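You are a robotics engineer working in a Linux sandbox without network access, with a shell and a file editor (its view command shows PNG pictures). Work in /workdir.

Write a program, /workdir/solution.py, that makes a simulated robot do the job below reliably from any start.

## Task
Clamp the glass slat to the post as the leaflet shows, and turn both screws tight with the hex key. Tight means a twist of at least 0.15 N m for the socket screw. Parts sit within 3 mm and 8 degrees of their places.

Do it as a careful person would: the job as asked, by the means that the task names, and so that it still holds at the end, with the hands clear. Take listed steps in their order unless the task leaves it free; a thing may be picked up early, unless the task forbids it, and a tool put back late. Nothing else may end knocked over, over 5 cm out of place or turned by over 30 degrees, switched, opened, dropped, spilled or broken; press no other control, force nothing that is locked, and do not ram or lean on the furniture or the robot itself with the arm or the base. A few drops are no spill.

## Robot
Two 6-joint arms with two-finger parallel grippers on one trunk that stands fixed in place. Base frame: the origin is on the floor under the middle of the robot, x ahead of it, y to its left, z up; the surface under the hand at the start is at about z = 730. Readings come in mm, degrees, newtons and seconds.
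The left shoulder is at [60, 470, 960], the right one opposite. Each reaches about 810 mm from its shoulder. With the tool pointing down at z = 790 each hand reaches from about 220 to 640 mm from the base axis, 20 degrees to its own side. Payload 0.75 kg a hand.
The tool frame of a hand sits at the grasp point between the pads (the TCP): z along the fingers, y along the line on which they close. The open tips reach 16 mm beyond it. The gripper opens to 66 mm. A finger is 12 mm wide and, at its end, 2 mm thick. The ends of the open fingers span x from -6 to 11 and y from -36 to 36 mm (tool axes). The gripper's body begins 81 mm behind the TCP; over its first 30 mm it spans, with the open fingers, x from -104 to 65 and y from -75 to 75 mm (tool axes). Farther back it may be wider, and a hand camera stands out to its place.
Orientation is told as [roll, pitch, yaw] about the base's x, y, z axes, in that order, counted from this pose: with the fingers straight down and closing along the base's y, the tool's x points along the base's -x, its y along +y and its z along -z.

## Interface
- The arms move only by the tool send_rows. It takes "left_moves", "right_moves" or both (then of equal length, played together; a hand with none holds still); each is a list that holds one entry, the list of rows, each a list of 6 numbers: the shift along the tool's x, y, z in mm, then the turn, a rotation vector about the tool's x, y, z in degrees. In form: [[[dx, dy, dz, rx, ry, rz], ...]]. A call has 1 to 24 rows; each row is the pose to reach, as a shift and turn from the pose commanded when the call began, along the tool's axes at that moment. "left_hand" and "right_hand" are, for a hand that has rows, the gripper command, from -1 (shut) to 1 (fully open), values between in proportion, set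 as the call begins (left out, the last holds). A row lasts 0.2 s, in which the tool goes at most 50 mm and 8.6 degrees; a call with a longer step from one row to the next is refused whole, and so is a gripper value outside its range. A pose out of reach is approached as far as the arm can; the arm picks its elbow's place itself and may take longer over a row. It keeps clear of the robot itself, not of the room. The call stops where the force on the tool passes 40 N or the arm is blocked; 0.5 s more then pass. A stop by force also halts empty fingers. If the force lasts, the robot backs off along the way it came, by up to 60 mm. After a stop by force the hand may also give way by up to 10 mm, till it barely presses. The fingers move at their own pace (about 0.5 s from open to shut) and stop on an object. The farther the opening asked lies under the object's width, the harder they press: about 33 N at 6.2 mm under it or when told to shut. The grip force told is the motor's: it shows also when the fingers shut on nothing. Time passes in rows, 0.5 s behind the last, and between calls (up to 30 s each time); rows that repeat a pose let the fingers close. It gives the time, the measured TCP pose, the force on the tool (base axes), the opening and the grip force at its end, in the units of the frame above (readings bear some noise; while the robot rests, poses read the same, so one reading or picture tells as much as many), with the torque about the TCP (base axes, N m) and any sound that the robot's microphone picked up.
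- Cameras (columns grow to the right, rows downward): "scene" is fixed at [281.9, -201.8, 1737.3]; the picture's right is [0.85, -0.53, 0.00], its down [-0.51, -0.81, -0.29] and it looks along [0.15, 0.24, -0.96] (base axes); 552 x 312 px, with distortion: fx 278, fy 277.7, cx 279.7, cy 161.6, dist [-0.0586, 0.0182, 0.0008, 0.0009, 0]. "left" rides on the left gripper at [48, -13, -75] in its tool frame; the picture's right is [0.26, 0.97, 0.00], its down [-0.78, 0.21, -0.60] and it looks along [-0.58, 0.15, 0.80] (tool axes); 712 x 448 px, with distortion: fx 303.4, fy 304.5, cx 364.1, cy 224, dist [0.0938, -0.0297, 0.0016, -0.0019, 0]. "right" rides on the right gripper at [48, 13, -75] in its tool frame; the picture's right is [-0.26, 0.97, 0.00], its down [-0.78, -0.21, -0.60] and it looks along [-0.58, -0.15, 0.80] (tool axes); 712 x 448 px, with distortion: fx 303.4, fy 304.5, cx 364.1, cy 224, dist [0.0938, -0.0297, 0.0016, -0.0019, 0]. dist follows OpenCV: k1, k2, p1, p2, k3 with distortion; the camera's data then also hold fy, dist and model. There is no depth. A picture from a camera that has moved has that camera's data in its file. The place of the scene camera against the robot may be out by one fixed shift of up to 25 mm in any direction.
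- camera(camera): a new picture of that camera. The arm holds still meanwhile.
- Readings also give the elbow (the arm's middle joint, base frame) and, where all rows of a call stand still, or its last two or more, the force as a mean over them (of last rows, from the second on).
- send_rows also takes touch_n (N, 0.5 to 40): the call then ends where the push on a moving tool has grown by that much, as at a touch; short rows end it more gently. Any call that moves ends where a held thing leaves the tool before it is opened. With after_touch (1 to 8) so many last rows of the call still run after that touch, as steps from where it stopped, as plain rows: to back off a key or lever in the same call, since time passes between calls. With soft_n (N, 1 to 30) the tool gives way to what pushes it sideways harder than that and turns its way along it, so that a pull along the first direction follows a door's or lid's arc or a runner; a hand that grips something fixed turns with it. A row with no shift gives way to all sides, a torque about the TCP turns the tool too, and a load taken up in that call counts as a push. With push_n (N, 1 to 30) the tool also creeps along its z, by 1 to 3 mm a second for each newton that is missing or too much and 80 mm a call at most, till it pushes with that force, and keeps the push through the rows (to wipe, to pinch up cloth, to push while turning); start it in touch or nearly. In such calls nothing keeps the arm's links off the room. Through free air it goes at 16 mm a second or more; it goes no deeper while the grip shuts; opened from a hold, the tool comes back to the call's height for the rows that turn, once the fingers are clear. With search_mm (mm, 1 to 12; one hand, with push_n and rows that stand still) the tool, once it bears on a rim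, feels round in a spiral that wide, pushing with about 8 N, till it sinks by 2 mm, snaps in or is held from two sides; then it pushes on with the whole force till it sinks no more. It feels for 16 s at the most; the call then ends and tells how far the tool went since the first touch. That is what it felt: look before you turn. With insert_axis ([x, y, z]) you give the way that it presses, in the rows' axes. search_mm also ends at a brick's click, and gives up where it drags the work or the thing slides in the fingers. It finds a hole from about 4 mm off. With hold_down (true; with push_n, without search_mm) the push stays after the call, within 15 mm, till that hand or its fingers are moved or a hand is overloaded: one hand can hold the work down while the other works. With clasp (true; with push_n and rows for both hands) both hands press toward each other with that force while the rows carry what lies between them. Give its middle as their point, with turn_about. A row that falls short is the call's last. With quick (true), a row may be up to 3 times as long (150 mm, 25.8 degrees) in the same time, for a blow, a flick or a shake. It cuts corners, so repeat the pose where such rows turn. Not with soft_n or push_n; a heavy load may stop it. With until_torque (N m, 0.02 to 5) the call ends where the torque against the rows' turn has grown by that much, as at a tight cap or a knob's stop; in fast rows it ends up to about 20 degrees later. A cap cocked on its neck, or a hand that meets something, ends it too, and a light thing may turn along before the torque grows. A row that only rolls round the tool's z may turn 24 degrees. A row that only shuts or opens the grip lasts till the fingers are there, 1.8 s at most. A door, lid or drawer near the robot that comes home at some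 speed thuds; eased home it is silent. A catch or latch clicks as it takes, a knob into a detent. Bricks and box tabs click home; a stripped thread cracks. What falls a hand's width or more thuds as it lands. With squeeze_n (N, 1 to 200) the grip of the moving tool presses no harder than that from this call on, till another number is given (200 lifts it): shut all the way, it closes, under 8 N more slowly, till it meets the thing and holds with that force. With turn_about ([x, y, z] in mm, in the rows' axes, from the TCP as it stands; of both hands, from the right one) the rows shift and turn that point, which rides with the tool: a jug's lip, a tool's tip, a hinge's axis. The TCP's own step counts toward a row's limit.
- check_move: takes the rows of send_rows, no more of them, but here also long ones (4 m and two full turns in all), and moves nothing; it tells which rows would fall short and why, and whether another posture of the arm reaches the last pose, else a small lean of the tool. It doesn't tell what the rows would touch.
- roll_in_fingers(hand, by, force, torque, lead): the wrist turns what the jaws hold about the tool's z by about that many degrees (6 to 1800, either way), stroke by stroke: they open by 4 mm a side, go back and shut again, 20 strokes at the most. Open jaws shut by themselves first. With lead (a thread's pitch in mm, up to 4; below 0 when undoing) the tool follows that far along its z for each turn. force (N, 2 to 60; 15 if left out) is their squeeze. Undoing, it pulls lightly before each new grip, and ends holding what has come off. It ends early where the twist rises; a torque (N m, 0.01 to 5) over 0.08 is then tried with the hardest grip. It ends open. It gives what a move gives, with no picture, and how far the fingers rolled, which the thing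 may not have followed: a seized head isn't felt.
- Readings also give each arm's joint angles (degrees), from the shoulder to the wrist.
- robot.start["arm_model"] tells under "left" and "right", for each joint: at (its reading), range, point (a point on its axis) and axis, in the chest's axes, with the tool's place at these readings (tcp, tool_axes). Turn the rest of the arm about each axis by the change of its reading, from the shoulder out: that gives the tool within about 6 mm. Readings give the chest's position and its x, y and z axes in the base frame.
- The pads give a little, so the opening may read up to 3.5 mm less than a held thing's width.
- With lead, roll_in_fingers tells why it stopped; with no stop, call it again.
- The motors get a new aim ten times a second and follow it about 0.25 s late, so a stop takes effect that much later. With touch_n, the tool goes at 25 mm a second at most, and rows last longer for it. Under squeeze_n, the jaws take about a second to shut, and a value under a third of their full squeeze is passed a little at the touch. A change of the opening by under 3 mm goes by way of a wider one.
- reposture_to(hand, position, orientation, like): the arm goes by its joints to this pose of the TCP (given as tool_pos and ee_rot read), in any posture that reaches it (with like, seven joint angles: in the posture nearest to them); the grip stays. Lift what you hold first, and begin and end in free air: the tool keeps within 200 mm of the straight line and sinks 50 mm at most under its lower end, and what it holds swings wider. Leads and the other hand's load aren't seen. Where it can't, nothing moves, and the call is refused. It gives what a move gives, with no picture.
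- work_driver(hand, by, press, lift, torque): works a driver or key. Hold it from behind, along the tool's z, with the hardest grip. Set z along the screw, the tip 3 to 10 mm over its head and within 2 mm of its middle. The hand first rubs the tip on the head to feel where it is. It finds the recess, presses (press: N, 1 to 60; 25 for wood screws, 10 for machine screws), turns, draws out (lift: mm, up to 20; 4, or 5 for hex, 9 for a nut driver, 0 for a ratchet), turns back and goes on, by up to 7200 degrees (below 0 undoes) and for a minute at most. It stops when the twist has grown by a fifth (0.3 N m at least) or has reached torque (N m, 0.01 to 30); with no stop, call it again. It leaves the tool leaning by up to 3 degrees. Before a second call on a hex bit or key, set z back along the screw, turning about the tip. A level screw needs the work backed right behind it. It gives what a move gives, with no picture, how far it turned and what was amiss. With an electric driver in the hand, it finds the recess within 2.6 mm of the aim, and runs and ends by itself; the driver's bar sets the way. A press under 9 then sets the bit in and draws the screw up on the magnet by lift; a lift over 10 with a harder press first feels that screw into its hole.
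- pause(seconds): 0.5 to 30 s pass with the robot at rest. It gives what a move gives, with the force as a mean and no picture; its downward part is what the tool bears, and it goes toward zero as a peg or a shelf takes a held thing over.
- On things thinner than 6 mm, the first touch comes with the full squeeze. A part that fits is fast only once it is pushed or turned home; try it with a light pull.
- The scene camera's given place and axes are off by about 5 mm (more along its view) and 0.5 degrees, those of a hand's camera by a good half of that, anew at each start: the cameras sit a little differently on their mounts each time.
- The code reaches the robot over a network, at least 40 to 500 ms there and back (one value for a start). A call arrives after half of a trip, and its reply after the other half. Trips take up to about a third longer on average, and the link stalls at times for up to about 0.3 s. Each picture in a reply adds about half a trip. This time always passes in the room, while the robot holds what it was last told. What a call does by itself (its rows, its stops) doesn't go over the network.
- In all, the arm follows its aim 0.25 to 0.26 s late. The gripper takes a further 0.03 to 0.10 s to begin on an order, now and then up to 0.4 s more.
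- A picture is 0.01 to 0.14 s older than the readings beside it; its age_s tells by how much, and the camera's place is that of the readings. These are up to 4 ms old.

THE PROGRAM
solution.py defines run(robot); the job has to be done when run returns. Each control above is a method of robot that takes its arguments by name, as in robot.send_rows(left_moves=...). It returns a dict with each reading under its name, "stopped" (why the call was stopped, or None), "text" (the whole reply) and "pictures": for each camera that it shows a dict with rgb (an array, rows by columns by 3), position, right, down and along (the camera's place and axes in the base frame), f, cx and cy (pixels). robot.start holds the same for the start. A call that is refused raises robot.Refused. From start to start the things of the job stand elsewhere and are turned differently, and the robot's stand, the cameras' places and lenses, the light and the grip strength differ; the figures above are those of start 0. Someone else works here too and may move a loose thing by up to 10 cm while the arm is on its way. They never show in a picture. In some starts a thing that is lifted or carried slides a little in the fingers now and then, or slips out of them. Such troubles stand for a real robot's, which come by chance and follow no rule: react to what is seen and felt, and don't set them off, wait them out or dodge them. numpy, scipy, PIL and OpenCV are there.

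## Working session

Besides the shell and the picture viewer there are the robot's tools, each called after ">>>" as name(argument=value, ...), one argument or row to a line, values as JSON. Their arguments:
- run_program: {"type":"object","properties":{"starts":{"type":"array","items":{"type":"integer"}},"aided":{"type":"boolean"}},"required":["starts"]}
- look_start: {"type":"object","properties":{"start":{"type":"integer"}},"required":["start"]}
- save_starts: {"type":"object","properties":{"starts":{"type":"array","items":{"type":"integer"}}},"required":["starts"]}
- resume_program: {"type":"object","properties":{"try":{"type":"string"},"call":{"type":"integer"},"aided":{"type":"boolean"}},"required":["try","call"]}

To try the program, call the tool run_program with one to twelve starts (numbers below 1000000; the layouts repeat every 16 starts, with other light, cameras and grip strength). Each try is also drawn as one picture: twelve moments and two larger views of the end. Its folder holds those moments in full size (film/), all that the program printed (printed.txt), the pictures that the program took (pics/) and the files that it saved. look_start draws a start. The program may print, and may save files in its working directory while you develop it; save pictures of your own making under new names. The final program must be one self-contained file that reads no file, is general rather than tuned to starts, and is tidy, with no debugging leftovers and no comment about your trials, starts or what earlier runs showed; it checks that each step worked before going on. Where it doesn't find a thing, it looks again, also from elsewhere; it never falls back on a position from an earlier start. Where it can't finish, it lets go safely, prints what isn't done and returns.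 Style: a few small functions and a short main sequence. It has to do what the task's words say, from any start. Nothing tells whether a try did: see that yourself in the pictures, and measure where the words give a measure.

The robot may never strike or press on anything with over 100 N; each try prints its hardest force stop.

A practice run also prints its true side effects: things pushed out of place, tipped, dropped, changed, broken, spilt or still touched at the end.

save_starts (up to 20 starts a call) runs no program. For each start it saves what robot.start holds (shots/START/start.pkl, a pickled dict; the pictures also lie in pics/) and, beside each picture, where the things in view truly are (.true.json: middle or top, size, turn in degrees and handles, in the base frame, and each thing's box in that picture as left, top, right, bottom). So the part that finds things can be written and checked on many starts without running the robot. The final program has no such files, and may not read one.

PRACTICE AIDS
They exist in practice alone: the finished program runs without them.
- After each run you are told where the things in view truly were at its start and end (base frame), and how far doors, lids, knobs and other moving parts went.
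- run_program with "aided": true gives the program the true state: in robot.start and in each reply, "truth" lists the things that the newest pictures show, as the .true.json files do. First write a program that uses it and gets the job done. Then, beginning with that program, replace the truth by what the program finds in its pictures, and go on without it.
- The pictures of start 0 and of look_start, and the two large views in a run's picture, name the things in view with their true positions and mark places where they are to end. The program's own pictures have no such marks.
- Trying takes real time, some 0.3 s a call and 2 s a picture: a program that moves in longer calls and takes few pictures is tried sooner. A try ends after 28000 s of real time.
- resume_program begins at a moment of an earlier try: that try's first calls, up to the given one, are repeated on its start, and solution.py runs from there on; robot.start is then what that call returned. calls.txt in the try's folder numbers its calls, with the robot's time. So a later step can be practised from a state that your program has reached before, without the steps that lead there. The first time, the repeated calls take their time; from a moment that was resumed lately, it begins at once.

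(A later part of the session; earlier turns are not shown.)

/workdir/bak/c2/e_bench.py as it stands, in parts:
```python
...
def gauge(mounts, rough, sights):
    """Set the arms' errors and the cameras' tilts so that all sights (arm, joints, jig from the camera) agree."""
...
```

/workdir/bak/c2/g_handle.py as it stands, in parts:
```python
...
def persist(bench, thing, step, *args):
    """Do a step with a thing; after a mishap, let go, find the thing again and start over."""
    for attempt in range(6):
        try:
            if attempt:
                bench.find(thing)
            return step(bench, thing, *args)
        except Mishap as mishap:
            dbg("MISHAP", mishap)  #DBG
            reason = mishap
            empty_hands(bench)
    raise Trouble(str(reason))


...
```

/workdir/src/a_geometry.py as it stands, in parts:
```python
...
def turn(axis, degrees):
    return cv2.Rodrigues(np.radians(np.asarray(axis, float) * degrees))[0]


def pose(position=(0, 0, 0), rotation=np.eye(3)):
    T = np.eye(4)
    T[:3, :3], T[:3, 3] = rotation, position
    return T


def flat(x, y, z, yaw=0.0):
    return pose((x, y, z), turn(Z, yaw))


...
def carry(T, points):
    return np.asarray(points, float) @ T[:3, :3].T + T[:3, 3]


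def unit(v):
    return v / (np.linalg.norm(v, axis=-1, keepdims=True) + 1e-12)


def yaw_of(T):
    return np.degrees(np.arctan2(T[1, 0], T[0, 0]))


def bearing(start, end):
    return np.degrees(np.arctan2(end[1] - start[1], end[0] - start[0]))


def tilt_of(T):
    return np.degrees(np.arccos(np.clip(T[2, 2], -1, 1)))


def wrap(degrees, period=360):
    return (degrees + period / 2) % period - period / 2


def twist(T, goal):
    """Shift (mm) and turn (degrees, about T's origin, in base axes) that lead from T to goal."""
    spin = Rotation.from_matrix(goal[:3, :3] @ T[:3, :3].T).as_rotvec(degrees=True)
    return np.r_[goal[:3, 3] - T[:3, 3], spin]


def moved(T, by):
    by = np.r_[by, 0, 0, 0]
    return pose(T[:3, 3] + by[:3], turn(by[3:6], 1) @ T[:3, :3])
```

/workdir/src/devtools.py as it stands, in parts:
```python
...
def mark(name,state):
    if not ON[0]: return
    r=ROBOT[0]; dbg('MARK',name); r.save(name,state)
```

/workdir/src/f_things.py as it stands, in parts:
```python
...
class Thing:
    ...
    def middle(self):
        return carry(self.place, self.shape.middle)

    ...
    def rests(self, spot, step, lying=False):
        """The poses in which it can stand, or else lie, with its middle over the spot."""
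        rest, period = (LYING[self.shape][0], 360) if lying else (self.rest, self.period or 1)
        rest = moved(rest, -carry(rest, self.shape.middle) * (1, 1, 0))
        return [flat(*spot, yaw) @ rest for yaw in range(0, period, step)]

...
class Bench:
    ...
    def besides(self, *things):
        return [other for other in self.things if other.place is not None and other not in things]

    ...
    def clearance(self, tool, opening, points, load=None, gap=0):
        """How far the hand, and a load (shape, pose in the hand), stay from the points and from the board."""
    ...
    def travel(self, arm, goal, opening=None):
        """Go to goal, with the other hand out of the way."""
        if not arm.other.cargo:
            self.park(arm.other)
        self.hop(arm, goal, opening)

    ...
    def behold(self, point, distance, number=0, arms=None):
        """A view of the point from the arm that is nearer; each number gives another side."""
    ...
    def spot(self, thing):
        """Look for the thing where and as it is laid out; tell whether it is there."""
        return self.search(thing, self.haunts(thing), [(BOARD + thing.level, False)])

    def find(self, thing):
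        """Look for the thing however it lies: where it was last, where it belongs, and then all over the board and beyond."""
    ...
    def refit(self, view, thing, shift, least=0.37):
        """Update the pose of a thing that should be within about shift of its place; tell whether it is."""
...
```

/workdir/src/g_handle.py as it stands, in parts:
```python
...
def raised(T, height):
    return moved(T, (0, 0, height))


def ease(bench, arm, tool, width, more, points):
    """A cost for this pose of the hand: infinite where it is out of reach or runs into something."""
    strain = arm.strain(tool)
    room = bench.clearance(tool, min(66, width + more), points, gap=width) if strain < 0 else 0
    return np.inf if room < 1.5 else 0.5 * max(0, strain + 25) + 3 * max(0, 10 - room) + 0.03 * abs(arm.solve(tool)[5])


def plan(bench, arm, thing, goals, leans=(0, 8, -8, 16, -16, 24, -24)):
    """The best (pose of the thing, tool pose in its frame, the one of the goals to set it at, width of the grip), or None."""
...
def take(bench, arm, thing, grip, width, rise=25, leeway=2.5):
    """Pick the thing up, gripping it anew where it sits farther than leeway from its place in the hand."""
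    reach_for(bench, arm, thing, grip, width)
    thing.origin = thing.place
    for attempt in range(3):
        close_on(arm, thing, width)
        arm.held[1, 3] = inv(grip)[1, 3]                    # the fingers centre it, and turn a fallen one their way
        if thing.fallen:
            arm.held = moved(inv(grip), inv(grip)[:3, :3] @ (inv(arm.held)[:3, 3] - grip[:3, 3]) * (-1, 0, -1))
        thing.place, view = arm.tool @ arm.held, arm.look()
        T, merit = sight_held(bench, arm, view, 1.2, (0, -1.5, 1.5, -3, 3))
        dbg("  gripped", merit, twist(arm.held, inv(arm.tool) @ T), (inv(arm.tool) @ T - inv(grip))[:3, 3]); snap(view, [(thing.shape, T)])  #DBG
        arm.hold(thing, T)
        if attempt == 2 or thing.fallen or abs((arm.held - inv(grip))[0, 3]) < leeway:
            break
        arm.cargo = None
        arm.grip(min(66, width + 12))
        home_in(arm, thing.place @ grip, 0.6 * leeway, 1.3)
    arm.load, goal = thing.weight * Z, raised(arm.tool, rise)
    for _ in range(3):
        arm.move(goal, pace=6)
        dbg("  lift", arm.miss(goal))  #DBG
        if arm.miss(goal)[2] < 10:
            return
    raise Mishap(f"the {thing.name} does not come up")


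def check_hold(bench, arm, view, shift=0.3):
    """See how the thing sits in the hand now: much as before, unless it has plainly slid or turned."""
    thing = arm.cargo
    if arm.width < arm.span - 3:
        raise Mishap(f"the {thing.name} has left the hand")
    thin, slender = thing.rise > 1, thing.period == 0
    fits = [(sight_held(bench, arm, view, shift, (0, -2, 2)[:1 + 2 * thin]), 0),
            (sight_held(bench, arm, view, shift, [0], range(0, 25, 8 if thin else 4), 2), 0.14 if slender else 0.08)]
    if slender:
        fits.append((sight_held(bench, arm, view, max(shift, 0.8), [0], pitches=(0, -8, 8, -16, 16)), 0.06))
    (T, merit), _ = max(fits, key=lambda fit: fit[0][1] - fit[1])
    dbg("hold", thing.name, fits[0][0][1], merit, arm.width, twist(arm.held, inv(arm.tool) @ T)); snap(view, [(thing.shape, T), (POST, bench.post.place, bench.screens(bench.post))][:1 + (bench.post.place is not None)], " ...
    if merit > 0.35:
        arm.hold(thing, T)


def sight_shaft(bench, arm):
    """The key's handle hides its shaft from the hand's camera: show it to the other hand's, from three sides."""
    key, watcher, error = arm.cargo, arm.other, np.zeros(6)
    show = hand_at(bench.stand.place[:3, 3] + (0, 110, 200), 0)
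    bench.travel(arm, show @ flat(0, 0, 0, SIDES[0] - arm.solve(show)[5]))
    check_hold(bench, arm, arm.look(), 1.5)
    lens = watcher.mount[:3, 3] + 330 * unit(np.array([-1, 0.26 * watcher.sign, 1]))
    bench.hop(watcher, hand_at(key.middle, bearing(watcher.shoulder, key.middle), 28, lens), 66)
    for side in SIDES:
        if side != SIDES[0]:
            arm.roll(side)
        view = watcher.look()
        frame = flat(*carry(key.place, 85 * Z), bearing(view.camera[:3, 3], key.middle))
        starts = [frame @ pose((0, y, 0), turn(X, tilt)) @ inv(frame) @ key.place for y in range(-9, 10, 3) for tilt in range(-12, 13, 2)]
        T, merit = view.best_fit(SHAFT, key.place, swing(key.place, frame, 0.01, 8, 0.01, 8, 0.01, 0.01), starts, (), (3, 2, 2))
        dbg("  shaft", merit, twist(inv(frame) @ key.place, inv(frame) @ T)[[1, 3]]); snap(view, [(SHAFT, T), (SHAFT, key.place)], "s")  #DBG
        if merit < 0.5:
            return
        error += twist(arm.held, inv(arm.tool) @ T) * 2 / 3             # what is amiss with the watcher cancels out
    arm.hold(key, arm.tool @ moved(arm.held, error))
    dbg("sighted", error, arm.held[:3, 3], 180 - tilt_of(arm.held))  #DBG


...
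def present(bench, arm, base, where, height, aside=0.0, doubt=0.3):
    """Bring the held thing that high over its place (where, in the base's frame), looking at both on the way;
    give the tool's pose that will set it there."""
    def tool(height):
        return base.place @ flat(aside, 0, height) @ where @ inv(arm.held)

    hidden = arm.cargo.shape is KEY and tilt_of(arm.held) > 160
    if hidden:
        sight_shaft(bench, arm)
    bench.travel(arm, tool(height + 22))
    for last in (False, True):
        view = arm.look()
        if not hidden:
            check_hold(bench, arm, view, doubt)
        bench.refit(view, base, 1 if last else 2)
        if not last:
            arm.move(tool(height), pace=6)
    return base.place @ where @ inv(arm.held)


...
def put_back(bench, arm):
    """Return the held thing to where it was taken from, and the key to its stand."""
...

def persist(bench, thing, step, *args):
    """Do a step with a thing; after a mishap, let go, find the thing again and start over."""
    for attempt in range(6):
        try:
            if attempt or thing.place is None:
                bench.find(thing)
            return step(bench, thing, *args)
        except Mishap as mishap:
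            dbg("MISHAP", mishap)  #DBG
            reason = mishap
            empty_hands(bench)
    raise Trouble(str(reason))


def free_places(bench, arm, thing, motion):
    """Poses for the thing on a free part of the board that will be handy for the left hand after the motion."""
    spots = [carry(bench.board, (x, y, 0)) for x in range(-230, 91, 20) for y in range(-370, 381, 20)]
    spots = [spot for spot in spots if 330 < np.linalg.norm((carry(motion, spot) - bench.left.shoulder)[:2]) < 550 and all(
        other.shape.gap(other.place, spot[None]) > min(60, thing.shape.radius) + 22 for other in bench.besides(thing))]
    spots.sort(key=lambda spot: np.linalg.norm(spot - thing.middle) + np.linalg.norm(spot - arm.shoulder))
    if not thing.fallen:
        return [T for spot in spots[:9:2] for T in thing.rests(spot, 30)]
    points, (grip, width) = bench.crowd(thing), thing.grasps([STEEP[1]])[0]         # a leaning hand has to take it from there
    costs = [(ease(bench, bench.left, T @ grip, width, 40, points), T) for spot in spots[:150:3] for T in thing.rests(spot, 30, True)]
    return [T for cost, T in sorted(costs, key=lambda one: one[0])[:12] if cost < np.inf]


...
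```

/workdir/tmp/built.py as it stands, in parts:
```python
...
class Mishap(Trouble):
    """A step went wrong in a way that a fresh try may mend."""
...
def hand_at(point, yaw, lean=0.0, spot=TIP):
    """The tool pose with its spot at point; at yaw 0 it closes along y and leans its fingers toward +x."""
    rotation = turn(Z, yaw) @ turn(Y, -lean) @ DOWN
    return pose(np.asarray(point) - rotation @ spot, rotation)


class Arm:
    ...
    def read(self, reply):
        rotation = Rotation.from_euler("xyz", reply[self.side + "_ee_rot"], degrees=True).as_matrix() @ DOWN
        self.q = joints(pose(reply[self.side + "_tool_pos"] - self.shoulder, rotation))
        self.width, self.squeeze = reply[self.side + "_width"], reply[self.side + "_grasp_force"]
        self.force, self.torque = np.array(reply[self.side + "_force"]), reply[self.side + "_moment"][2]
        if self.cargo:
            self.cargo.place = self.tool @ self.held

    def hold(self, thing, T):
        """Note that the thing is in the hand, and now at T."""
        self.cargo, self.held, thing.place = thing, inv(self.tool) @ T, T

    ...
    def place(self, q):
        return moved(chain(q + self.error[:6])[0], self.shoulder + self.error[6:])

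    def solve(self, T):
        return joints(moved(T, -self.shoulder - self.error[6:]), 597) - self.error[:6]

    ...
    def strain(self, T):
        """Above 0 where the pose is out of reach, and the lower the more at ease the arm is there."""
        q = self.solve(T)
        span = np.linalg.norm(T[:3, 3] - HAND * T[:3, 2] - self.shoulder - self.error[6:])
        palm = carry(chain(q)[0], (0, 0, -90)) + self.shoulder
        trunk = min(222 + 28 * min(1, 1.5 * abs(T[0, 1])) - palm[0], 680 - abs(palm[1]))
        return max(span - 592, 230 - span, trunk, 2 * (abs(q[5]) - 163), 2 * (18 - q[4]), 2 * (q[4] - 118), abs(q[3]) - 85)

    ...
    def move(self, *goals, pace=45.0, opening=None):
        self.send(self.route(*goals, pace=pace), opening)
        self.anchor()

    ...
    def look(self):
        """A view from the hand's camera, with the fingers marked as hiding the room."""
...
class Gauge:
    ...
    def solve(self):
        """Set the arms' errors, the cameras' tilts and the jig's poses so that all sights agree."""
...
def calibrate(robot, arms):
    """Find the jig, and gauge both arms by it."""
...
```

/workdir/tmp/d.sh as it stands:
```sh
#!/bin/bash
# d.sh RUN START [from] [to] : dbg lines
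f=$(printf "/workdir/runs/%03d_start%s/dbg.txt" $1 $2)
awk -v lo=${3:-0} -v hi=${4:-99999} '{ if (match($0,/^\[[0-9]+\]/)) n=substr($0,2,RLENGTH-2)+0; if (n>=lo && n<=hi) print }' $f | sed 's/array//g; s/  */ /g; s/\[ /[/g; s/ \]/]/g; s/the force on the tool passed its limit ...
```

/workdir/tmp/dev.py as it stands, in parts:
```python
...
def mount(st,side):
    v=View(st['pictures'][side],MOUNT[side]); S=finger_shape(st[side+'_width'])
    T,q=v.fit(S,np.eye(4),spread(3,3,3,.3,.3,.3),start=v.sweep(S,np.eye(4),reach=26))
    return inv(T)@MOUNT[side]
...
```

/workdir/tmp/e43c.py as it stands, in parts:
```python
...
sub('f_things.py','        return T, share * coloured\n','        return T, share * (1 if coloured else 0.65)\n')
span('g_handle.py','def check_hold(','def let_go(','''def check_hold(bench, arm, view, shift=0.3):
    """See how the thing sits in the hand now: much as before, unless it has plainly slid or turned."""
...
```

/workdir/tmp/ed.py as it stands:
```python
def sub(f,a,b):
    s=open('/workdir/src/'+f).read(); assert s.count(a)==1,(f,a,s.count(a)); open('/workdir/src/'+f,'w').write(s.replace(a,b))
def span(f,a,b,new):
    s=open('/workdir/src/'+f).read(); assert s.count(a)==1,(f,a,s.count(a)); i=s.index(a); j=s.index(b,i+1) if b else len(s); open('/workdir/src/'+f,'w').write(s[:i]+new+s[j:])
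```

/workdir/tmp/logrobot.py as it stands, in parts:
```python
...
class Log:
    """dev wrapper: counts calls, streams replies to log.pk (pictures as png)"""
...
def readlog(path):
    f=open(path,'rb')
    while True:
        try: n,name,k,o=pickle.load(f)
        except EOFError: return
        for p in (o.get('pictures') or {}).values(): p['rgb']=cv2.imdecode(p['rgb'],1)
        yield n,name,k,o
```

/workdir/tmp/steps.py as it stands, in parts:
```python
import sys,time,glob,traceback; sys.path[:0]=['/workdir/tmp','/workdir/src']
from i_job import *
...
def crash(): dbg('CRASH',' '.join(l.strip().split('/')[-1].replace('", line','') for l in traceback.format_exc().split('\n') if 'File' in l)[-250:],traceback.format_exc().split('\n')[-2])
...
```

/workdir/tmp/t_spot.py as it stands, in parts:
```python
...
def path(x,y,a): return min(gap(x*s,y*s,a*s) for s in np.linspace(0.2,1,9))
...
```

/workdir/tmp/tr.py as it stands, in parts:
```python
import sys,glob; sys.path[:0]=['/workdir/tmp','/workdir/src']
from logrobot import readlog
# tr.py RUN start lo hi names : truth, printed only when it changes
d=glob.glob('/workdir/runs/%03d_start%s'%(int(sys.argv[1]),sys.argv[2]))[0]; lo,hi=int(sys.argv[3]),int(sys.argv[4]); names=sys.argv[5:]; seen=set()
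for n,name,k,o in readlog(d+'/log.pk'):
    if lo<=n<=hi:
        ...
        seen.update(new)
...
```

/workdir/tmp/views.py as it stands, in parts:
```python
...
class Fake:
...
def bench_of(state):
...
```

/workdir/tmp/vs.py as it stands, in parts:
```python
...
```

```bash
cd /workdir; cat > tmp/e43d.py <<'EOF'
import sys; sys.path[:0]=['/workdir/tmp']
from ed import *
sub('g_handle.py','''    room = bench.clearance(tool, min(66, width + more), points, gap=width) if strain < 0 else 0
    return np.inf if room < 1.5 else 0.5 * max(0, strain + 25) + 3 * max(0, 10 - room) + 0.03 * abs(arm.solve(tool)[5])''',
'''    room = bench.clearance(tool, min(66, width + more), points, gap=width) if strain < 0 else -1
    cramp = np.inf if room < 0 else np.interp(room, (1, 1.5, 10), (100, 25, 0))
    return cramp + 0.5 * max(0, strain + 25) + 0.03 * abs(arm.solve(tool)[5])''')
sub('g_handle.py','''        return [T for spot in spots[:9:2] for T in thing.rests(spot, 30)]''',
'''        return [T for spot in spots[:9:2] for T in thing.rests(spot, 30) if abs(wrap(yaw_of(T), thing.period or 360)) < 95]''')
sub('g_handle.py','''    bench.travel(arm, tool(height + 22))
    for last in (False, True):''','''    bench.travel(arm, tool(height + 22))
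    seen = base in (bench.jig, bench.stand)                 # what is set on these hides most of them
    for last in (False, True):''')
sub('g_handle.py','''        bench.refit(view, base, 1 if last else 2)
        if not last:
            arm.move(tool(height), pace=6)
''','''        seen |= bench.refit(view, base, 1 if last else 2)
        if not last:
            arm.move(tool(height), pace=6)
    if not seen:
        raise Mishap(f"the {base.name} is not where it was")
''')
sub('g_handle.py','''            if attempt or thing.place is None:
                bench.find(thing)
''','''            if attempt:
                follow_jig(bench)
            if attempt or thing.place is None:
                bench.find(thing)
''')
sub('g_handle.py','def persist(','''def follow_jig(bench):
    """See whether the jig has been pushed, and with it what is on it."""
    before = bench.jig.place
    riders = [thing for thing in bench.besides() if JIG.gap(before, thing.middle[None]) < 0]
    bench.find(bench.jig)
    motion, bench.jig.place = bench.jig.place @ inv(before), before
    if np.linalg.norm(twist(before, motion @ before)) > 3:
        for thing in riders:
            thing.place = motion @ thing.place


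def persist(''')
EOF
python3 tmp/e43d.py
cat > tmp/exp_key.py <<'EOF'
from steps import *
import g_handle
def go_key(robot):
    robot=Log(robot)
    try:
        b=Bench(robot); b.gauge=calibrate(robot,b.arms); b.home=b.board=b.jig.place=b.gauge.jigs[0]
        for t in (b.stand,b.key): b.spot(t) or b.find(t)
        b.key_turn=yaw_of(inv(b.board)@b.key.place); mark('found',b)
        arm,key=b.right,b.key
        key.place,grip,_,w=plan(b,arm,key,[key.place@flat(0,0,60,y) for y in range(0,360,15)],[0])
        b.refit(b.behold(b.stand.middle,190,1,[arm]),b.stand,3)
        take(b,arm,key,grip,w,60,1.8); first=arm.held; dbg('held',first[:3,3],180-tilt_of(first))
        sight_shaft(b,arm); first=arm.held
        P=pose((0,0,95)); arm.held=arm.held@P@pose((0,0,0),turn(unit(np.array([1.,1,0])),7))@inv(P); dbg('spoilt',arm.held[:3,3])
        put_back(b,arm); mark('back',b)
    except Exception: crash()
EOF
cat > solution.py <<'EOF'
import sys; sys.path[:0]=['/workdir/tmp','/workdir/src']
from exp_key import *
def run(robot): go_key(robot)
EOF
python3 -c "import solution"
```

```text
(no output)
```

>>> run_program(
  starts=[0,1,2],
  aided=true,
)

```text
start 0: the program ran to its end; ended at 162 s after 94 calls; force stops 0; side effects: none; picture: runs/043_start0/film.png
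truly, at the start (base frame, mm): clamp post middle [352.0, 10.0, 762.0], turned -90.0 degrees; glass slat middle [408.0, 225.0, 758.0], turned 0.0 degrees; safety pin middle [373.0, -194.0, 754.0], turned 137.0 degrees; rubber pad middle [338.0, 325.0, 753.0], turned -90.0 degrees; clamp cover middle [495.0, 374.0, 751.0], turned 139.0 degrees; safety pin middle [298.0, -214.0, 754.0], turned 16.0 degrees; rubber pad middle [408.0, 325.0, 753.0], turned -90.0 degrees; clamp cover middle [405.0, 393.0, 751.0], turned -45.0 degrees; socket screw middle [412.0, -358.0, 759.0], turned 58.0 degrees; socket screw middle [420.0, -183.0, 759.0], turned -8.0 degrees; hex key middle [523.0, -240.0, 796.0], turned -90.0 degrees; cream job board middle [463.0, 10.0, 758.0], turned -90.0 degrees; clamping jig middle [533.0, 10.0, 759.0], turned -90.0 degrees
truly, at the end (base frame, mm): clamp post middle [352.0, 10.0, 762.0], turned -90.0 degrees; glass slat middle [408.0, 225.0, 758.0], turned 0.0 degrees; safety pin middle [373.0, -194.0, 754.0], turned 137.0 degrees; rubber pad middle [338.0, 325.0, 753.0], turned -90.0 degrees; clamp cover middle [495.0, 374.0, 751.0], turned 139.0 degrees; safety pin middle [298.0, -214.0, 754.0], turned 16.0 degrees; rubber pad middle [408.0, 325.0, 753.0], turned -90.0 degrees; clamp cover middle [405.0, 393.0, 751.0], turned -45.0 degrees; socket screw middle [420.0, -183.0, 759.0], turned -8.0 degrees; hex key middle [523.0, -239.0, 796.0], turned -89.0 degrees; clamping jig middle [533.0, 10.0, 759.0], turned -90.0 degrees; cream job board middle [463.0, 10.0, 758.0], turned -90.0 degrees; leaflet middle [799.0, -53.0, 863.0], turned -84.0 degrees; cloth middle [552.0, -561.0, 741.0]

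start 1: the program ran to its end; ended at 182 s after 92 calls; force stops 0; side effects: none; picture: runs/043_start1/film.png
truly, at the start (base frame, mm): clamp post middle [352.0, -40.0, 762.0], turned -90.0 degrees; glass slat middle [408.0, 175.0, 758.0], turned 0.0 degrees; safety pin middle [267.0, -338.0, 754.0], turned 43.0 degrees; rubber pad middle [338.0, 275.0, 753.0], turned -90.0 degrees; clamp cover middle [504.0, 357.0, 751.0], turned 106.0 degrees; safety pin middle [404.0, -254.0, 754.0], turned 76.0 degrees; rubber pad middle [408.0, 275.0, 753.0], turned -90.0 degrees; clamp cover middle [615.0, 308.0, 751.0], turned 69.0 degrees; socket screw middle [423.0, -225.0, 759.0], turned -92.0 degrees; socket screw middle [313.0, -332.0, 759.0], turned -79.0 degrees; hex key middle [523.0, -290.0, 796.0], turned -90.0 degrees; cream job board middle [463.0, -40.0, 758.0], turned -90.0 degrees; clamping jig middle [533.0, -40.0, 759.0], turned -90.0 degrees
truly, at the end (base frame, mm): clamp post middle [352.0, -40.0, 762.0], turned -90.0 degrees; glass slat middle [408.0, 175.0, 758.0], turned 0.0 degrees; safety pin middle [267.0, -338.0, 754.0], turned 43.0 degrees; rubber pad middle [338.0, 275.0, 753.0], turned -90.0 degrees; clamp cover middle [504.0, 357.0, 751.0], turned 106.0 degrees; safety pin middle [404.0, -254.0, 754.0], turned 76.0 degrees; rubber pad middle [408.0, 275.0, 753.0], turned -90.0 degrees; clamp cover middle [615.0, 308.0, 751.0], turned 69.0 degrees; socket screw middle [423.0, -225.0, 759.0], turned -92.0 degrees; socket screw middle [313.0, -332.0, 759.0], turned -79.0 degrees; hex key middle [523.0, -291.0, 796.0], turned -88.0 degrees; clamping jig middle [533.0, -40.0, 759.0], turned -90.0 degrees; cream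 job board middle [463.0, -40.0, 758.0], turned -90.0 degrees; cloth middle [552.0, -611.0, 741.0]; leaflet middle [796.0, -40.0, 863.0], turned -86.0 degrees

start 2: the program ran to its end; ended at 210 s after 115 calls; force stops 0; side effects: none; picture: runs/043_start2/film.png
truly, at the start (base frame, mm): clamp post middle [335.0, -53.0, 762.0], turned 103.0 degrees; glass slat middle [408.0, 175.0, 758.0], turned 0.0 degrees; safety pin middle [422.0, -233.0, 754.0], turned -80.0 degrees; rubber pad middle [338.0, 275.0, 753.0], turned -90.0 degrees; clamp cover middle [506.0, 292.0, 751.0], turned -131.0 degrees; safety pin middle [368.0, -375.0, 754.0], turned -53.0 degrees; rubber pad middle [408.0, 275.0, 753.0], turned -90.0 degrees; clamp cover middle [625.0, 215.0, 751.0], turned 171.0 degrees; socket screw middle [465.0, -270.0, 759.0], turned 153.0 degrees; socket screw middle [293.0, -419.0, 759.0], turned 77.0 degrees; cream job board middle [463.0, -40.0, 758.0], turned -90.0 degrees; hex key middle [523.0, -290.0, 796.0], turned -90.0 degrees; clamping jig middle [533.0, -40.0, 759.0], turned -90.0 degrees
truly, at the end (base frame, mm): clamp post middle [335.0, -53.0, 762.0], turned 103.0 degrees; glass slat middle [408.0, 175.0, 758.0], turned 0.0 degrees; safety pin middle [422.0, -233.0, 754.0], turned -80.0 degrees; rubber pad middle [338.0, 275.0, 753.0], turned -90.0 degrees; clamp cover middle [506.0, 292.0, 751.0], turned -131.0 degrees; safety pin middle [368.0, -375.0, 754.0], turned -53.0 degrees; rubber pad middle [408.0, 275.0, 753.0], turned -90.0 degrees; clamp cover middle [625.0, 215.0, 751.0], turned 171.0 degrees; socket screw middle [465.0, -270.0, 759.0], turned 153.0 degrees; socket screw middle [293.0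, -419.0, 759.0], turned 77.0 degrees; hex key middle [523.0, -291.0, 796.0], turned -92.0 degrees; clamping jig middle [533.0, -40.0, 759.0], turned -90.0 degrees; cream job board middle [463.0, -40.0, 758.0], turned -90.0 degrees; cloth middle [552.0, -611.0, 741.0]; leaflet middle [781.0, 14.0, 863.0], turned -89.0 degrees
```

```bash
cd /workdir; for s in 0 1 2; do echo "## $s"; W=130 tmp/d.sh 43 $s 50 | grep -v "refit key\|find\|close\|lift\|open\|off\|width"; done; ls runs/043_start0/*s.jpg
```

```text
## 0
[50] held [-0.8 0.25 100.76] 0.41
[54] hold key 0.67 0.67 16.9 [0.08 -0.12 -0. 0. 0. 0.34]
[56] shaft 0.76 [-3.62 -0.87]
[58] shaft 0.79 [3.22 1.85]
[60] shaft 0.72 [1.65 1.37]
[60] sighted [-3.22 -2.61 0.01 1.13 -1.24 -0.01] [-3.94 -2.48 100.77] 2.03
[60] spoilt [-12.21 5.62 99.99]
[65] hold key 0.36 0.63 16.9 [0.23 0.66 4.76 0. -0. -0.72]
[67] shaft 0.83 [0.13 0.26]
[69] shaft 0.69 [-10.65 -7.28]
[71] shaft 0.71 [10.98 7.31]
[71] sighted [9.71 -7.99 1.65 5.26 6.67 0.01] [-2.26 -1.71 106.4] 1.47
[80] hover [1.09 0.13 2.01 -0.07 -0.3 0.15]
[82] feel 2.2 [3.48 1.62 2.75 0.27 -1.08 0.26] [-8.8 -4.8 6.]
[83] feel 3.2 [-0.14 1.03 7.15 0.34 -0.58 0.15] [-2.2 -1.5 0.5]
[85] home [-1.75 -0.72 -27.9 -0. 0.21 0.04] [0.7 -0.2 3.3]
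[87] home [-0.96 -0.85 -14.99 -0.08 -0.1 0.03] [-2.5 -1.3 1.6]
[89] home [-1.68 -1.17 -3.31 -0.2 0.19 0.13] [1.7 0.6 2.7]
[91] home [-1.19 -0.57 2.8 -0.1 0.1 0.02] [-0.3 0.2 5.]
[94] MARK back
## 1
[50] gripped 0.53 [0.12 -0.08 -0. 0. -0. -0.3] [0.18 -0.08 4.36]
[51] held [0.18 -0.08 106.56] 0.26
[55] hold key 0.7 0.7 17.1 [0.82 0.35 0.01 -0. 0. 0.27]
[57] shaft 0.96 [-0.83 -1.37]
[59] shaft 0.96 [7.81 3.01]
[61] shaft 0.94 [3.32 0.26]
[61] sighted [-4.79 -1.51 -0.05 0.46 -2.53 -0.01] [-3.8 -1.24 106.52] 2.71
[61] spoilt [-11.99 6.89 105.46]
[66] hold key 0.29 0.62 17.1 [0.76 0.82 8.9 0. 0.06 -1.05]
[68] shaft 0.96 [3.22 1.36]
[70] shaft 0.94 [-9.8 -7.33]
[72] shaft 0.93 [12.95 6.93]
[72] sighted [10.46 -8.14 1.95 4.87 6.79 0.01] [-0.78 -0.43 116.31] 0.75
[81] hover [0.12 0.66 -2.71 -0.03 0.03 0.15]
[83] feel 2.2 [0.81 1.3 6.56 0.29 -0.76 0.3] [-1.1 -0.5 1.1]
[85] home [0.84 1.58 -24.12 0.03 -0.09 0.09] [2.2 0.7 0.6]
[87] home [1.4 1.49 -11.24 0.1 -0.09 0.01] [-2.4 -1.3 1.4]
[89] home [1.39 1.06 2.17 0.07 -0. -0.07] [-0.8 -1.7 2.3]
[92] MARK back
## 2
[51] hold key 0.66 0.66 16.9 [0.05 -0.15 0.06 0. 0.01 0.04]
[53] shaft 0.95 [-3.06 -2.81]
[55] shaft 0.95 [6.17 2.53]
[57] shaft 0.95 [2.92 0.54]
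[57] sighted [-4.97 -2.08 -0.02 1.15 -2.88 -0.] [-6.55 -2.02 101.36] 3.12
[57] spoilt [-14.73 6.16 100.4]
[62] hold key 0.49 0.65 16.9 [-0.75 0.27 4.08 -0. -0.04 -0.5]
[64] shaft 0.95 [2.83 0.46]
[66] shaft 0.94 [-8.17 -5.52]
[68] shaft 0.93 [11.88 5.52]
[68] sighted [8.34 -8.19 1.39 4.58 4.54 -0.] [-7.13 -1.77 105.87] 3.39
[74] hover [-0.15 -0.74 -0.09 0.04 0.2 -0.23]
[76] feel 2.2 [-0.25 -0.78 1.53 0.25 -0.01 -0.55] [-3.1 -1.6 11.2]
[78] feel 3.2 [-0.11 -0.71 1.4 0.52 -0.05 -0.03] [-2.2 -0.8 14.3]
[80] feel 4.4 [-0.96 0.28 2.33 0.55 -0.17 -0.22] [-8. -2.7 13.9]
[82] feel 0 [0.2 -0.6 4.04 0.43 -0.45 0.18] [-0.5 -0.2 17.1]
[84] home [-2.93 -2.34 -40.42 -0.5 0.75 -0.39] [-4.3 -1.2 13.9]
[86] home [-3.75 -2.28 -40.34 -0.52 0.87 -0.09] [1.5 1.1 17.7]
[91] hold key 0.52 0.66 17.3 [0.38 -0. -1.94 0. -0.05 -0.08]
[93] shaft 0.95 [7.47 3.49]
[95] shaft 0.95 [-1.86 -2.3]
[97] shaft 0.95 [0.19 -0.98]
[97] sighted [4.82 2.91 0.28 -1.76 3. 0.] [-1.93 1.14 104.21] 1.12
[105] hover [0.31 0.34 0.31 -0.02 -0.03 0.16]
[106] feel 2.2 [0.76 1. 5.33 0.5 -0.81 0.14] [-8.9 -3.9 -0.5]
[108] home [0.56 0. -28.27 0.11 -0.15 0.03] [2.2 0.7 2.4]
[110] home [1.59 0.23 -13.58 0.17 -0.47 -0.13] [-4.9 -2.1 0.4]
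[112] home [0.87 0.08 0.21 0.08 -0.27 0.1] [1.4 -0.1 3.3]
[115] MARK back
runs/043_start0/v0056s.jpg
runs/043_start0/v0058s.jpg
runs/043_start0/v0060s.jpg
runs/043_start0/v0067s.jpg
runs/043_start0/v0069s.jpg
runs/043_start0/v0071s.jpg
```

```bash
cd /workdir; python3 tmp/vs.py 43 0 0056s,0058s,0060s,0069s 2; for s in 0 1 2; do python3 tmp/tr.py 43 $s 44 84 key | tr '\n' ';' | sed 's/key //g'; echo; done
```

```text
44 522,-241,796 y-87 t3;47 522,-241,796 y-88 t3;50 522,-241,859 y-88 t3;51 522,-240,875 y-88 t3;52 526,-180,895 y173 t3;53 513,-141,898 y98 t4;55 513,-141,899 y98 t4;56 513,-141,899 y98 t3;57 515,-136,901 y-142 t1;59 512,-136,899 y-22 t2;60 512,-136,898 y-22 t2;61 512,-136,901 y-22 t1;62 515,-137,912 y-128 t2;63 517,-141,914 y125 t2;64 516,-141,910 y98 t1;66 516,-141,912 y98 t1;68 517,-138,913 y-142 t2;70 515,-139,917 y-22 t1;72 515,-138,918 y-22 t1;73 525,-241,875 y-89 t2;75 520,-241,851 y-89 t2;77 522,-241,845 y-89 t2;78 525,-239,846 y-89 t1;80 523,-240,844 y-89 t2;81 520,-241,841 y-89 t2;82 521,-241,841 y-89 t2;83 524,-241,837 y-89 t2;84 525,-240,828 y-89 t2;
44 522,-292,796 y-86 t3;48 523,-291,796 y-86 t3;49 524,-291,797 y-86 t3;51 524,-291,859 y-85 t3;52 523,-292,874 y-85 t3;53 526,-181,905 y94 t3;56 526,-180,905 y94 t3;58 526,-179,900 y-145 t2;59 526,-179,901 y-145 t2;60 526,-179,896 y-26 t1;61 526,-179,896 y-25 t1;63 525,-180,896 y-131 t1;64 524,-180,898 y122 t1;65 523,-180,899 y95 t1;67 523,-180,900 y95 t1;69 523,-180,901 y-146 t1;70 523,-180,901 y-145 t2;71 524,-180,900 y-25 t1;73 524,-180,901 y-25 t1;74 525,-291,877 y-89 t0;76 521,-290,854 y-88 t0;77 521,-290,853 y-88 t0;78 523,-289,847 y-88 t0;79 523,-289,845 y-88 t0;80 523,-290,845 y-88 t0;81 523,-290,849 y-88 t0;82 522,-291,841 y-88 t1;83 523,-291,838 y-88 t1;84 522,-291,828 y-88 t0;
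44 522,-291,796 y-89 t4;47 522,-291,856 y-89 t3;48 522,-290,875 y-89 t3;49 523,-183,909 y90 t3;52 523,-182,909 y90 t3;54 527,-177,908 y-151 t3;55 527,-177,908 y-150 t3;56 521,-176,909 y-31 t3;57 521,-176,909 y-30 t3;58 520,-175,908 y-30 t3;59 526,-176,903 y-137 t3;60 525,-182,909 y117 t3;61 524,-184,909 y90 t4;63 524,-184,911 y90 t3;65 528,-178,911 y-150 t4;67 521,-177,911 y-30 t3;69 521,-177,912 y-30 t3;70 523,-293,874 y-93 t3;72 522,-292,853 y-93 t3;74 523,-290,844 y-92 t3;75 522,-290,841 y-92 t3;79 522,-291,841 y-92 t3;84 523,-290,841 y-92 t3;
```

View /workdir/tmp/a.png

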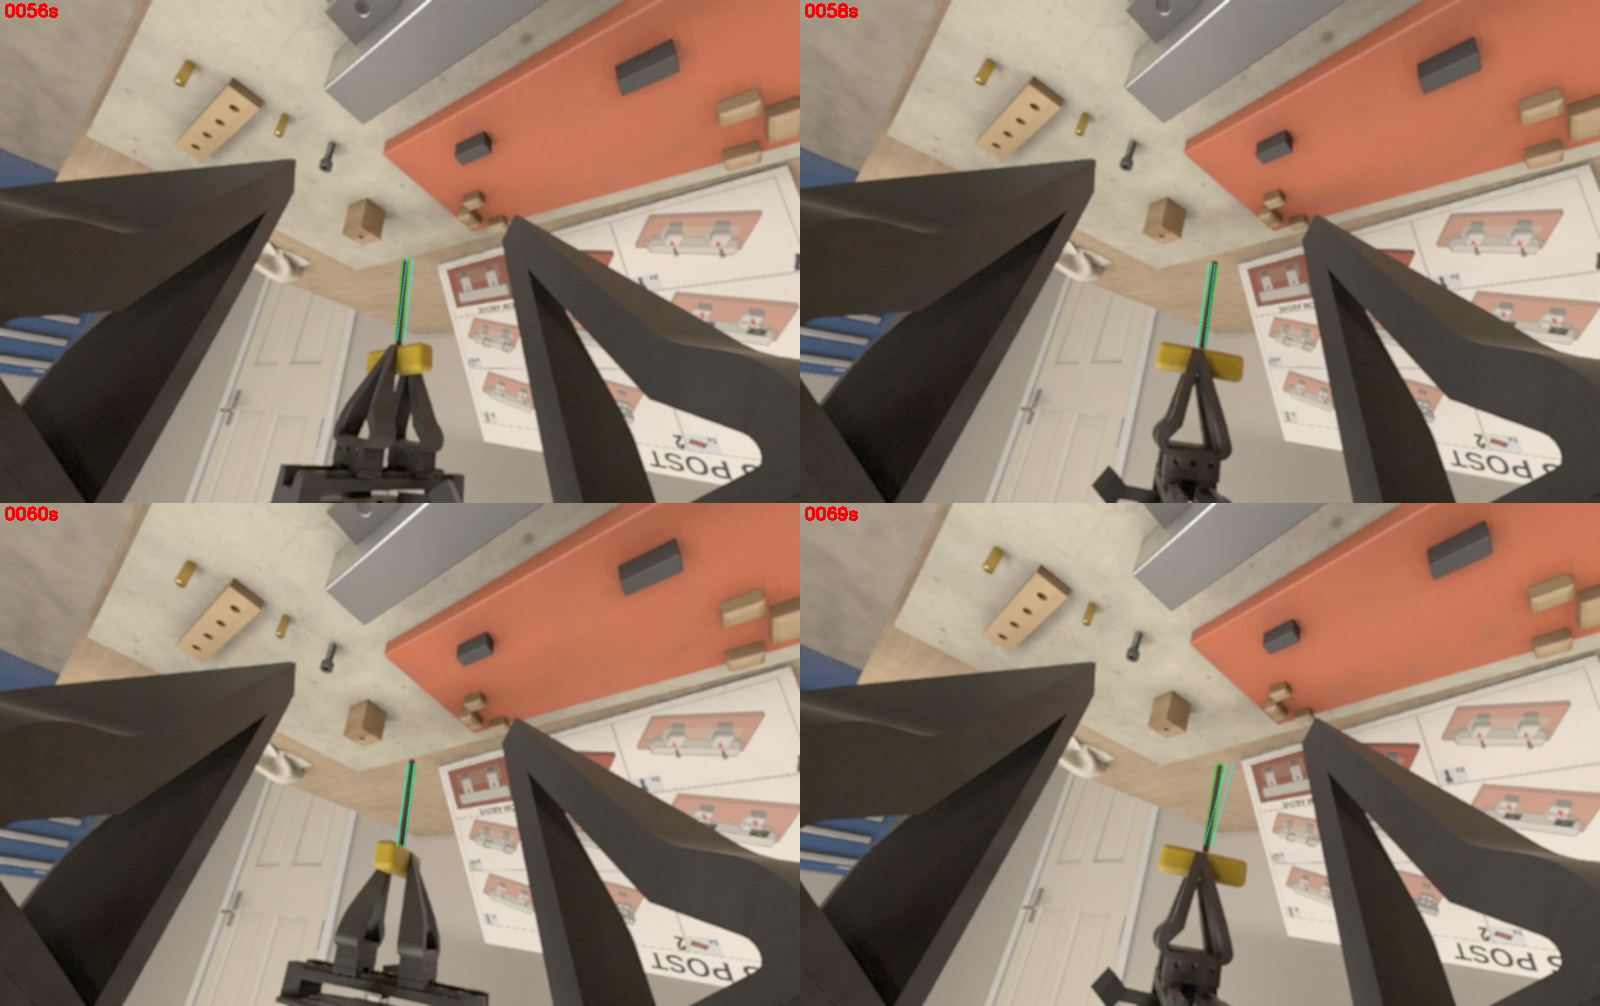

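```bash
cd /workdir; cat > tmp/k2.py <<'EOF'
import sys; sys.path[:0]=['/workdir/tmp','/workdir/src']
from views import *
s=int(sys.argv[1]); b,f=bench_of('043_start%d/state_*found'%s); a=b.right; print(a.error)
for n,name,k,o in readlog('/workdir/runs/043_start%d/log.pk'%s):
    if 'right_moment' in o: a.read(o)
    t=[t for t in o.get('truth') or [] if t['name']=='hex key']
    if t and n in map(int,sys.argv[2:]):
        t=t[0]; T=a.tool; print(n,'axis',np.round(np.degrees(T[:2,2]),1),'tip',carry(T,TIP),'q',a.q,'key',t['centre'],t['tilt'],t['yaw'],t['size'],t.get('foot_top_z'),'in hand',carry(inv(T),t['centre']))
EOF
python3 tmp/k2.py 2 44 46 47 52 54 56 63 65 67 72 74 75 92 94 96 104 105;  python3 tmp/k2.py 0 47 55 57 59 66 68 70 80
```

```text
[ 0.99  1.01 -0.53 -5.08 -2.45  4.49 -3.51  4.55  2.49]
44 axis [-0. -0.] tip [ 528.34 -301.56  828.13] q [ 18.52  35.78  78.15   5.06  68.03 -76.16] key [522.0, -291.0, 796.0] 4 -89.0 [76.0, 18.0, 108.0] [740.0, 852.0] in hand [-7.49  6.12 47.32]
46 axis [-0. -0.] tip [ 528.34 -301.56  828.13] q [ 18.52  35.78  78.15   5.06  68.03 -76.16] key [522.0, -291.0, 796.0] 4 -89.0 [76.0, 18.0, 108.0] [740.0, 852.0] in hand [-7.49  6.12 47.32]
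47 axis [ 0.3 -0.2] tip [ 529.22 -301.18  888.13] q [ 18.66  31.57  73.45   4.75  76.76 -75.9 ] key [522.0, -291.0, 856.0] 3 -89.0 [76.0, 18.0, 108.0] [800.0, 912.0] in hand [-7.27  7.17 47.25]
52 axis [-0.4  0.1] tip [ 533.23 -178.35  941.94] q [ 29.67  45.11  38.8    5.39  98.38 116.3 ] key [523.0, -182.0, 909.0] 3 90.0 [76.0, 18.0, 108.0] [853.0, 966.0] in hand [-0.52 -9.97 48.21]
54 axis [-0.5  0.1] tip [ 530.12 -183.27  940.25] q [29.67 45.01 39.31  5.39 98.04 -3.39] key [527.0, -177.0, 908.0] 3 -151.0 [76.0, 18.0, 108.0] [852.0, 964.0] in hand [ 2.59  6.82 47.48]
56 axis [-0.4  0. ] tip [ 535.98 -183.2   941.42] q [  29.69   45.15   38.82    5.34   98.36 -123.29] key [521.0, -176.0, 909.0] 3 -31.0 [76.0, 18.0, 108.0] [853.0, 965.0] in hand [-13.13   1.29  47.74]
63 axis [ 0.3 -0.2] tip [ 533.61 -180.56  942.82] q [ 29.68  44.09  40.52   4.79  97.18 116.19] key [524.0, -184.0, 911.0] 3 90.0 [76.0, 18.0, 108.0] [854.0, 967.0] in hand [-0.16 -9.77 46.98]
65 axis [0.4 0.1] tip [ 530.78 -184.8   942.9 ] q [29.68 43.83 40.98  4.93 96.74 -3.75] key [528.0, -178.0, 911.0] 4 -150.0 [76.0, 18.0, 108.0] [854.0, 967.0] in hand [ 2.45  7.36 47.09]
67 axis [0.3 0.1] tip [ 536.1  -184.92  943.32] q [  29.67   43.87   40.84    4.96   96.92 -123.64] key [521.0, -177.0, 911.0] 3 -30.0 [76.0, 18.0, 108.0] [855.0, 967.0] in hand [-13.98   0.88  47.44]
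72 axis [-0.7 -3.2] tip [ 529.79 -298.41  888.67] q [ 19.98  33.44  70.19   2.24  80.16 -70.71] key [522.0, -292.0, 853.0] 3 -93.0 [76.0, 18.0, 108.0] [797.0, 909.0] in hand [-4.93  7.67 50.54]
74 axis [-0.6 -3.3] tip [ 530.46 -296.93  880.19] q [ 20.16  34.11  70.7    2.1   78.93 -71.03] key [523.0, -290.0, 844.0] 3 -92.0 [76.0, 18.0, 108.0] [788.0, 900.0] in hand [-5.63  7.33 51.  ]
75 axis [-0.8 -3.6] tip [ 530.1  -297.07  876.6 ] q [ 20.22  34.44  70.84   1.96  78.72 -71.25] key [522.0, -290.0, 841.0] 3 -92.0 [76.0, 18.0, 108.0] [785.0, 897.0] in hand [-5.9   7.82 50.4 ]
92 axis [-0.2  0.2] tip [ 533.21 -178.44  942.52] q [ 29.69  44.7   39.46   5.33  97.86 115.88] key [525.0, -180.0, 910.0] 2 90.0 [76.0, 18.0, 108.0] [855.0, 964.0] in hand [ 1.58 -8.13 47.74]
94 axis [-0.4  0. ] tip [ 529.29 -182.23  942.  ] q [29.84 44.85 39.28  5.3  98.13 -3.42] key [524.0, -176.0, 909.0] 1 -150.0 [76.0, 18.0, 108.0] [855.0, 963.0] in hand [ 4.53  7.92 48.23]
96 axis [-0.5 -0.1] tip [ 534.78 -182.62  939.34] q [  29.83   44.91   39.66    5.27   97.85 -123.42] key [521.0, -177.0, 907.0] 2 -30.0 [76.0, 18.0, 108.0] [852.0, 961.0] in hand [-11.31   1.91  47.65]
104 axis [ 1.1 -0.3] tip [ 531.03 -297.79  876.2 ] q [ 19.08  32.31  74.55   4.41  74.16 -72.34] key [523.0, -290.0, 844.0] 0 -92.0 [76.0, 18.0, 108.0] [789.0, 898.0] in hand [-4.45  8.91 47.2 ]
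105 axis [ 1.  -0.4] tip [ 530.94 -297.83  877.71] q [ 19.11  32.29  74.28   4.34  74.57 -72.26] key [523.0, -290.0, 845.0] 0 -92.0 [76.0, 18.0, 108.0] [791.0, 900.0] in hand [-4.56  8.78 47.71]
[ 0.54  0.16 -0.03 -0.23 -1.16  1.44 -1.22  0.07  0.77]
47 axis [ 0.1 -0.4] tip [ 522.1  -243.6   827.39] q [ 25.98  39.81  71.61  -0.18  69.73 -67.35] key [522.0, -241.0, 796.0] 3 -88.0 [76.0, 18.0, 108.0] [740.0, 852.0] in hand [ 0.38  0.01 46.57]
55 axis [-0.8 -0.2] tip [ 512.77 -130.84  930.38] q [ 35.8   51.12  30.45   0.58 100.26 116.2 ] key [513.0, -141.0, 899.0] 4 98.0 [76.0, 18.0, 108.0] [843.0, 955.0] in hand [-6.83 -0.84 46.61]
57 axis [-0.6  0.1] tip [ 510.85 -135.54  935.04] q [ 35.82  50.89  30.01   0.61 100.55  -3.97] key [515.0, -136.0, 901.0] 1 -142.0 [76.0, 18.0, 108.0] [846.0, 955.0] in hand [ 0.03 -3.2  49.19]
59 axis [-0.7  0.1] tip [ 516.39 -134.7   932.77] q [  35.79   50.89   30.42    0.68  100.21 -123.61] key [512.0, -136.0, 899.0] 2 -22.0 [76.0, 18.0, 108.0] [844.0, 954.0] in hand [-0.04  2.71 49.02]
66 axis [1.1 0.3] tip [ 514.04 -132.77  946.25] q [ 35.83  48.55  32.29  -0.14  99.11 116.01] key [516.0, -141.0, 912.0] 1 98.0 [76.0, 18.0, 108.0] [857.0, 966.0] in hand [-5.34 -0.   49.43]
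68 axis [1.  0.5] tip [ 512.23 -137.9   947.08] q [35.77 48.62 31.99  0.01 99.29 -4.03] key [517.0, -138.0, 913.0] 2 -142.0 [76.0, 18.0, 108.0] [857.0, 969.0] in hand [ 0.22 -2.91 49.36]
70 axis [1.4 0.6] tip [ 518.59 -137.23  951.42] q [  35.74   48.7    31.02   -0.08   99.86 -123.68] key [515.0, -139.0, 917.0] 1 -22.0 [76.0, 18.0, 108.0] [863.0, 971.0] in hand [-0.11  3.6  49.51]
80 axis [-1.8  0.1] tip [ 524.68 -241.17  878.14] q [ 25.57  38.35  64.13   1.11  80.1  -67.24] key [523.0, -240.0, 844.0] 2 -89.0 [76.0, 18.0, 108.0] [789.0, 899.0] in hand [ 2.07  0.59 49.38]
```

```bash
cd /workdir; cat > tmp/e43e.py <<'EOF'
import sys; sys.path[:0]=['/workdir/tmp']
from ed import *
sub('g_handle.py','''    check_hold(bench, arm, arm.look(), 1.5)
    lens =''','''    lens =''')
sub('g_handle.py','''        if merit < 0.5:
            return
        error += twist(arm.held, inv(arm.tool) @ T) * 2 / 3             # what is amiss with the watcher cancels out
    arm.hold(key, arm.tool @ moved(arm.held, error))
''','''        errors.append(twist(arm.held, inv(arm.tool) @ T) if merit > 0.5 else None)
    if any(error is None for error in errors):
        return check_hold(bench, arm, arm.look(), 1.5)
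    sighted = arm.tool @ moved(arm.held, 2 * np.mean(errors, 0))        # what is amiss with the watcher cancels out
    arm.hold(key, sighted)
    check_hold(bench, arm, arm.look())
    arm.hold(key, raised(sighted, key.place[2, 3] - sighted[2, 3]))
''')
sub('g_handle.py','key, watcher, error = arm.cargo, arm.other, np.zeros(6)','key, watcher, errors = arm.cargo, arm.other, []')
sub('g_handle.py','dbg("sighted", error,','dbg("sighted", 2 * np.mean(errors, 0),')
sub('g_handle.py','range(0, 25, 8 if thin else 4), 2)','range(0, 25, 8) if thin else range(-4, 25, 4), 2)')
sub('g_handle.py','''    arm.load, goal = thing.weight * Z, raised(arm.tool, rise)
''','''    arm.load, goal = thing.weight * Z, raised(arm.tool, rise)
    if thing is bench.key and not thing.fallen:             # it leans in its stand, which rights it on the way out
        goal = moved(goal, (bench.stand.place - thing.place)[:3, 3] * (1, 1, 0))
''')
EOF
python3 tmp/e43e.py; cat > tmp/k3.py <<'EOF'
import sys; sys.path[:0]=['/workdir/tmp','/workdir/src']
from views import *
for s in (32,36,39,42):
    b,f=bench_of('042_start%d/state_*screws'%s); arm,w=b.left,b.right
    show=hand_at(b.stand.place[:3,3]+(0,110,200),0); show=show@flat(0,0,0,116-arm.solve(show)[5]); mid=carry(show,(0,0,48))
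    lens=w.mount[:3,3]+330*unit(np.array([-1,.26*w.sign,1])); W=hand_at(mid,bearing(w.shoulder,mid),28,lens)
    print(s,show[:3,3],arm.strain(show),arm.solve(show),W[:3,3],w.strain(W),w.solve(W), yaw_of(hand_at((0,0,0),30))+180)
EOF
python3 tmp/k3.py; python3 tmp/dry.py 3 9 12 15 2>&1 | cut -c1-400
```

```text
32 [487.52 212.75 957.2 ] -57.90194369282881 [-31.03  29.37  67.26  -1.61  81.53 116.  ] [323.35  38.21 960.36] -51.58467340183722 [63.15 25.75 77.23 -3.12 50.18  6.17] 30.0
36 [495.44 205.73 957.24] -48.08675370492483 [-32.62  31.93  63.48   4.23  83.96 116.  ] [323.2   34.39 963.84] -51.70503866056862 [62.91 25.14 77.5  -1.75 49.2   8.66] 30.0
39 [493.46 212.71 957.16] -51.071618932471665 [-29.77  30.7   64.82  -2.2   86.48 116.  ] [327.64  36.83 963.01] -54.85371722657351 [62.36 25.62 77.14 -0.9  50.61  7.13] 30.0
42 [489.94 222.08 957.21] -56.44234832813447 [-29.87  29.69  66.72  -0.53  83.68 116.  ] [326.3   50.29 959.21] -49.01737305799651 [64.66 28.31 73.47 -5.62 49.43  8.93] 30.0
3 stow:0 stow:0 l:0 r:0 jig[502. 365.] take(l,cover,[740. 285.],lean 28 w44) ->[347. 244.] take(l,cover,[471. 750.],lean 8 w44) ->[512. 577.] key l:0 r:0 jig[583.  10.] 8.1
9 missing ['pin']
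12 stow:0 stow:0 l:0 r:0 jig[502. 365.] pin:8 take(l,cover,[700. 209.],lean 40 w44) ->[341. 250.] cover:24 key l:0 r:0 jig[583. -90.] 4.9
15 missing ['pin']
```

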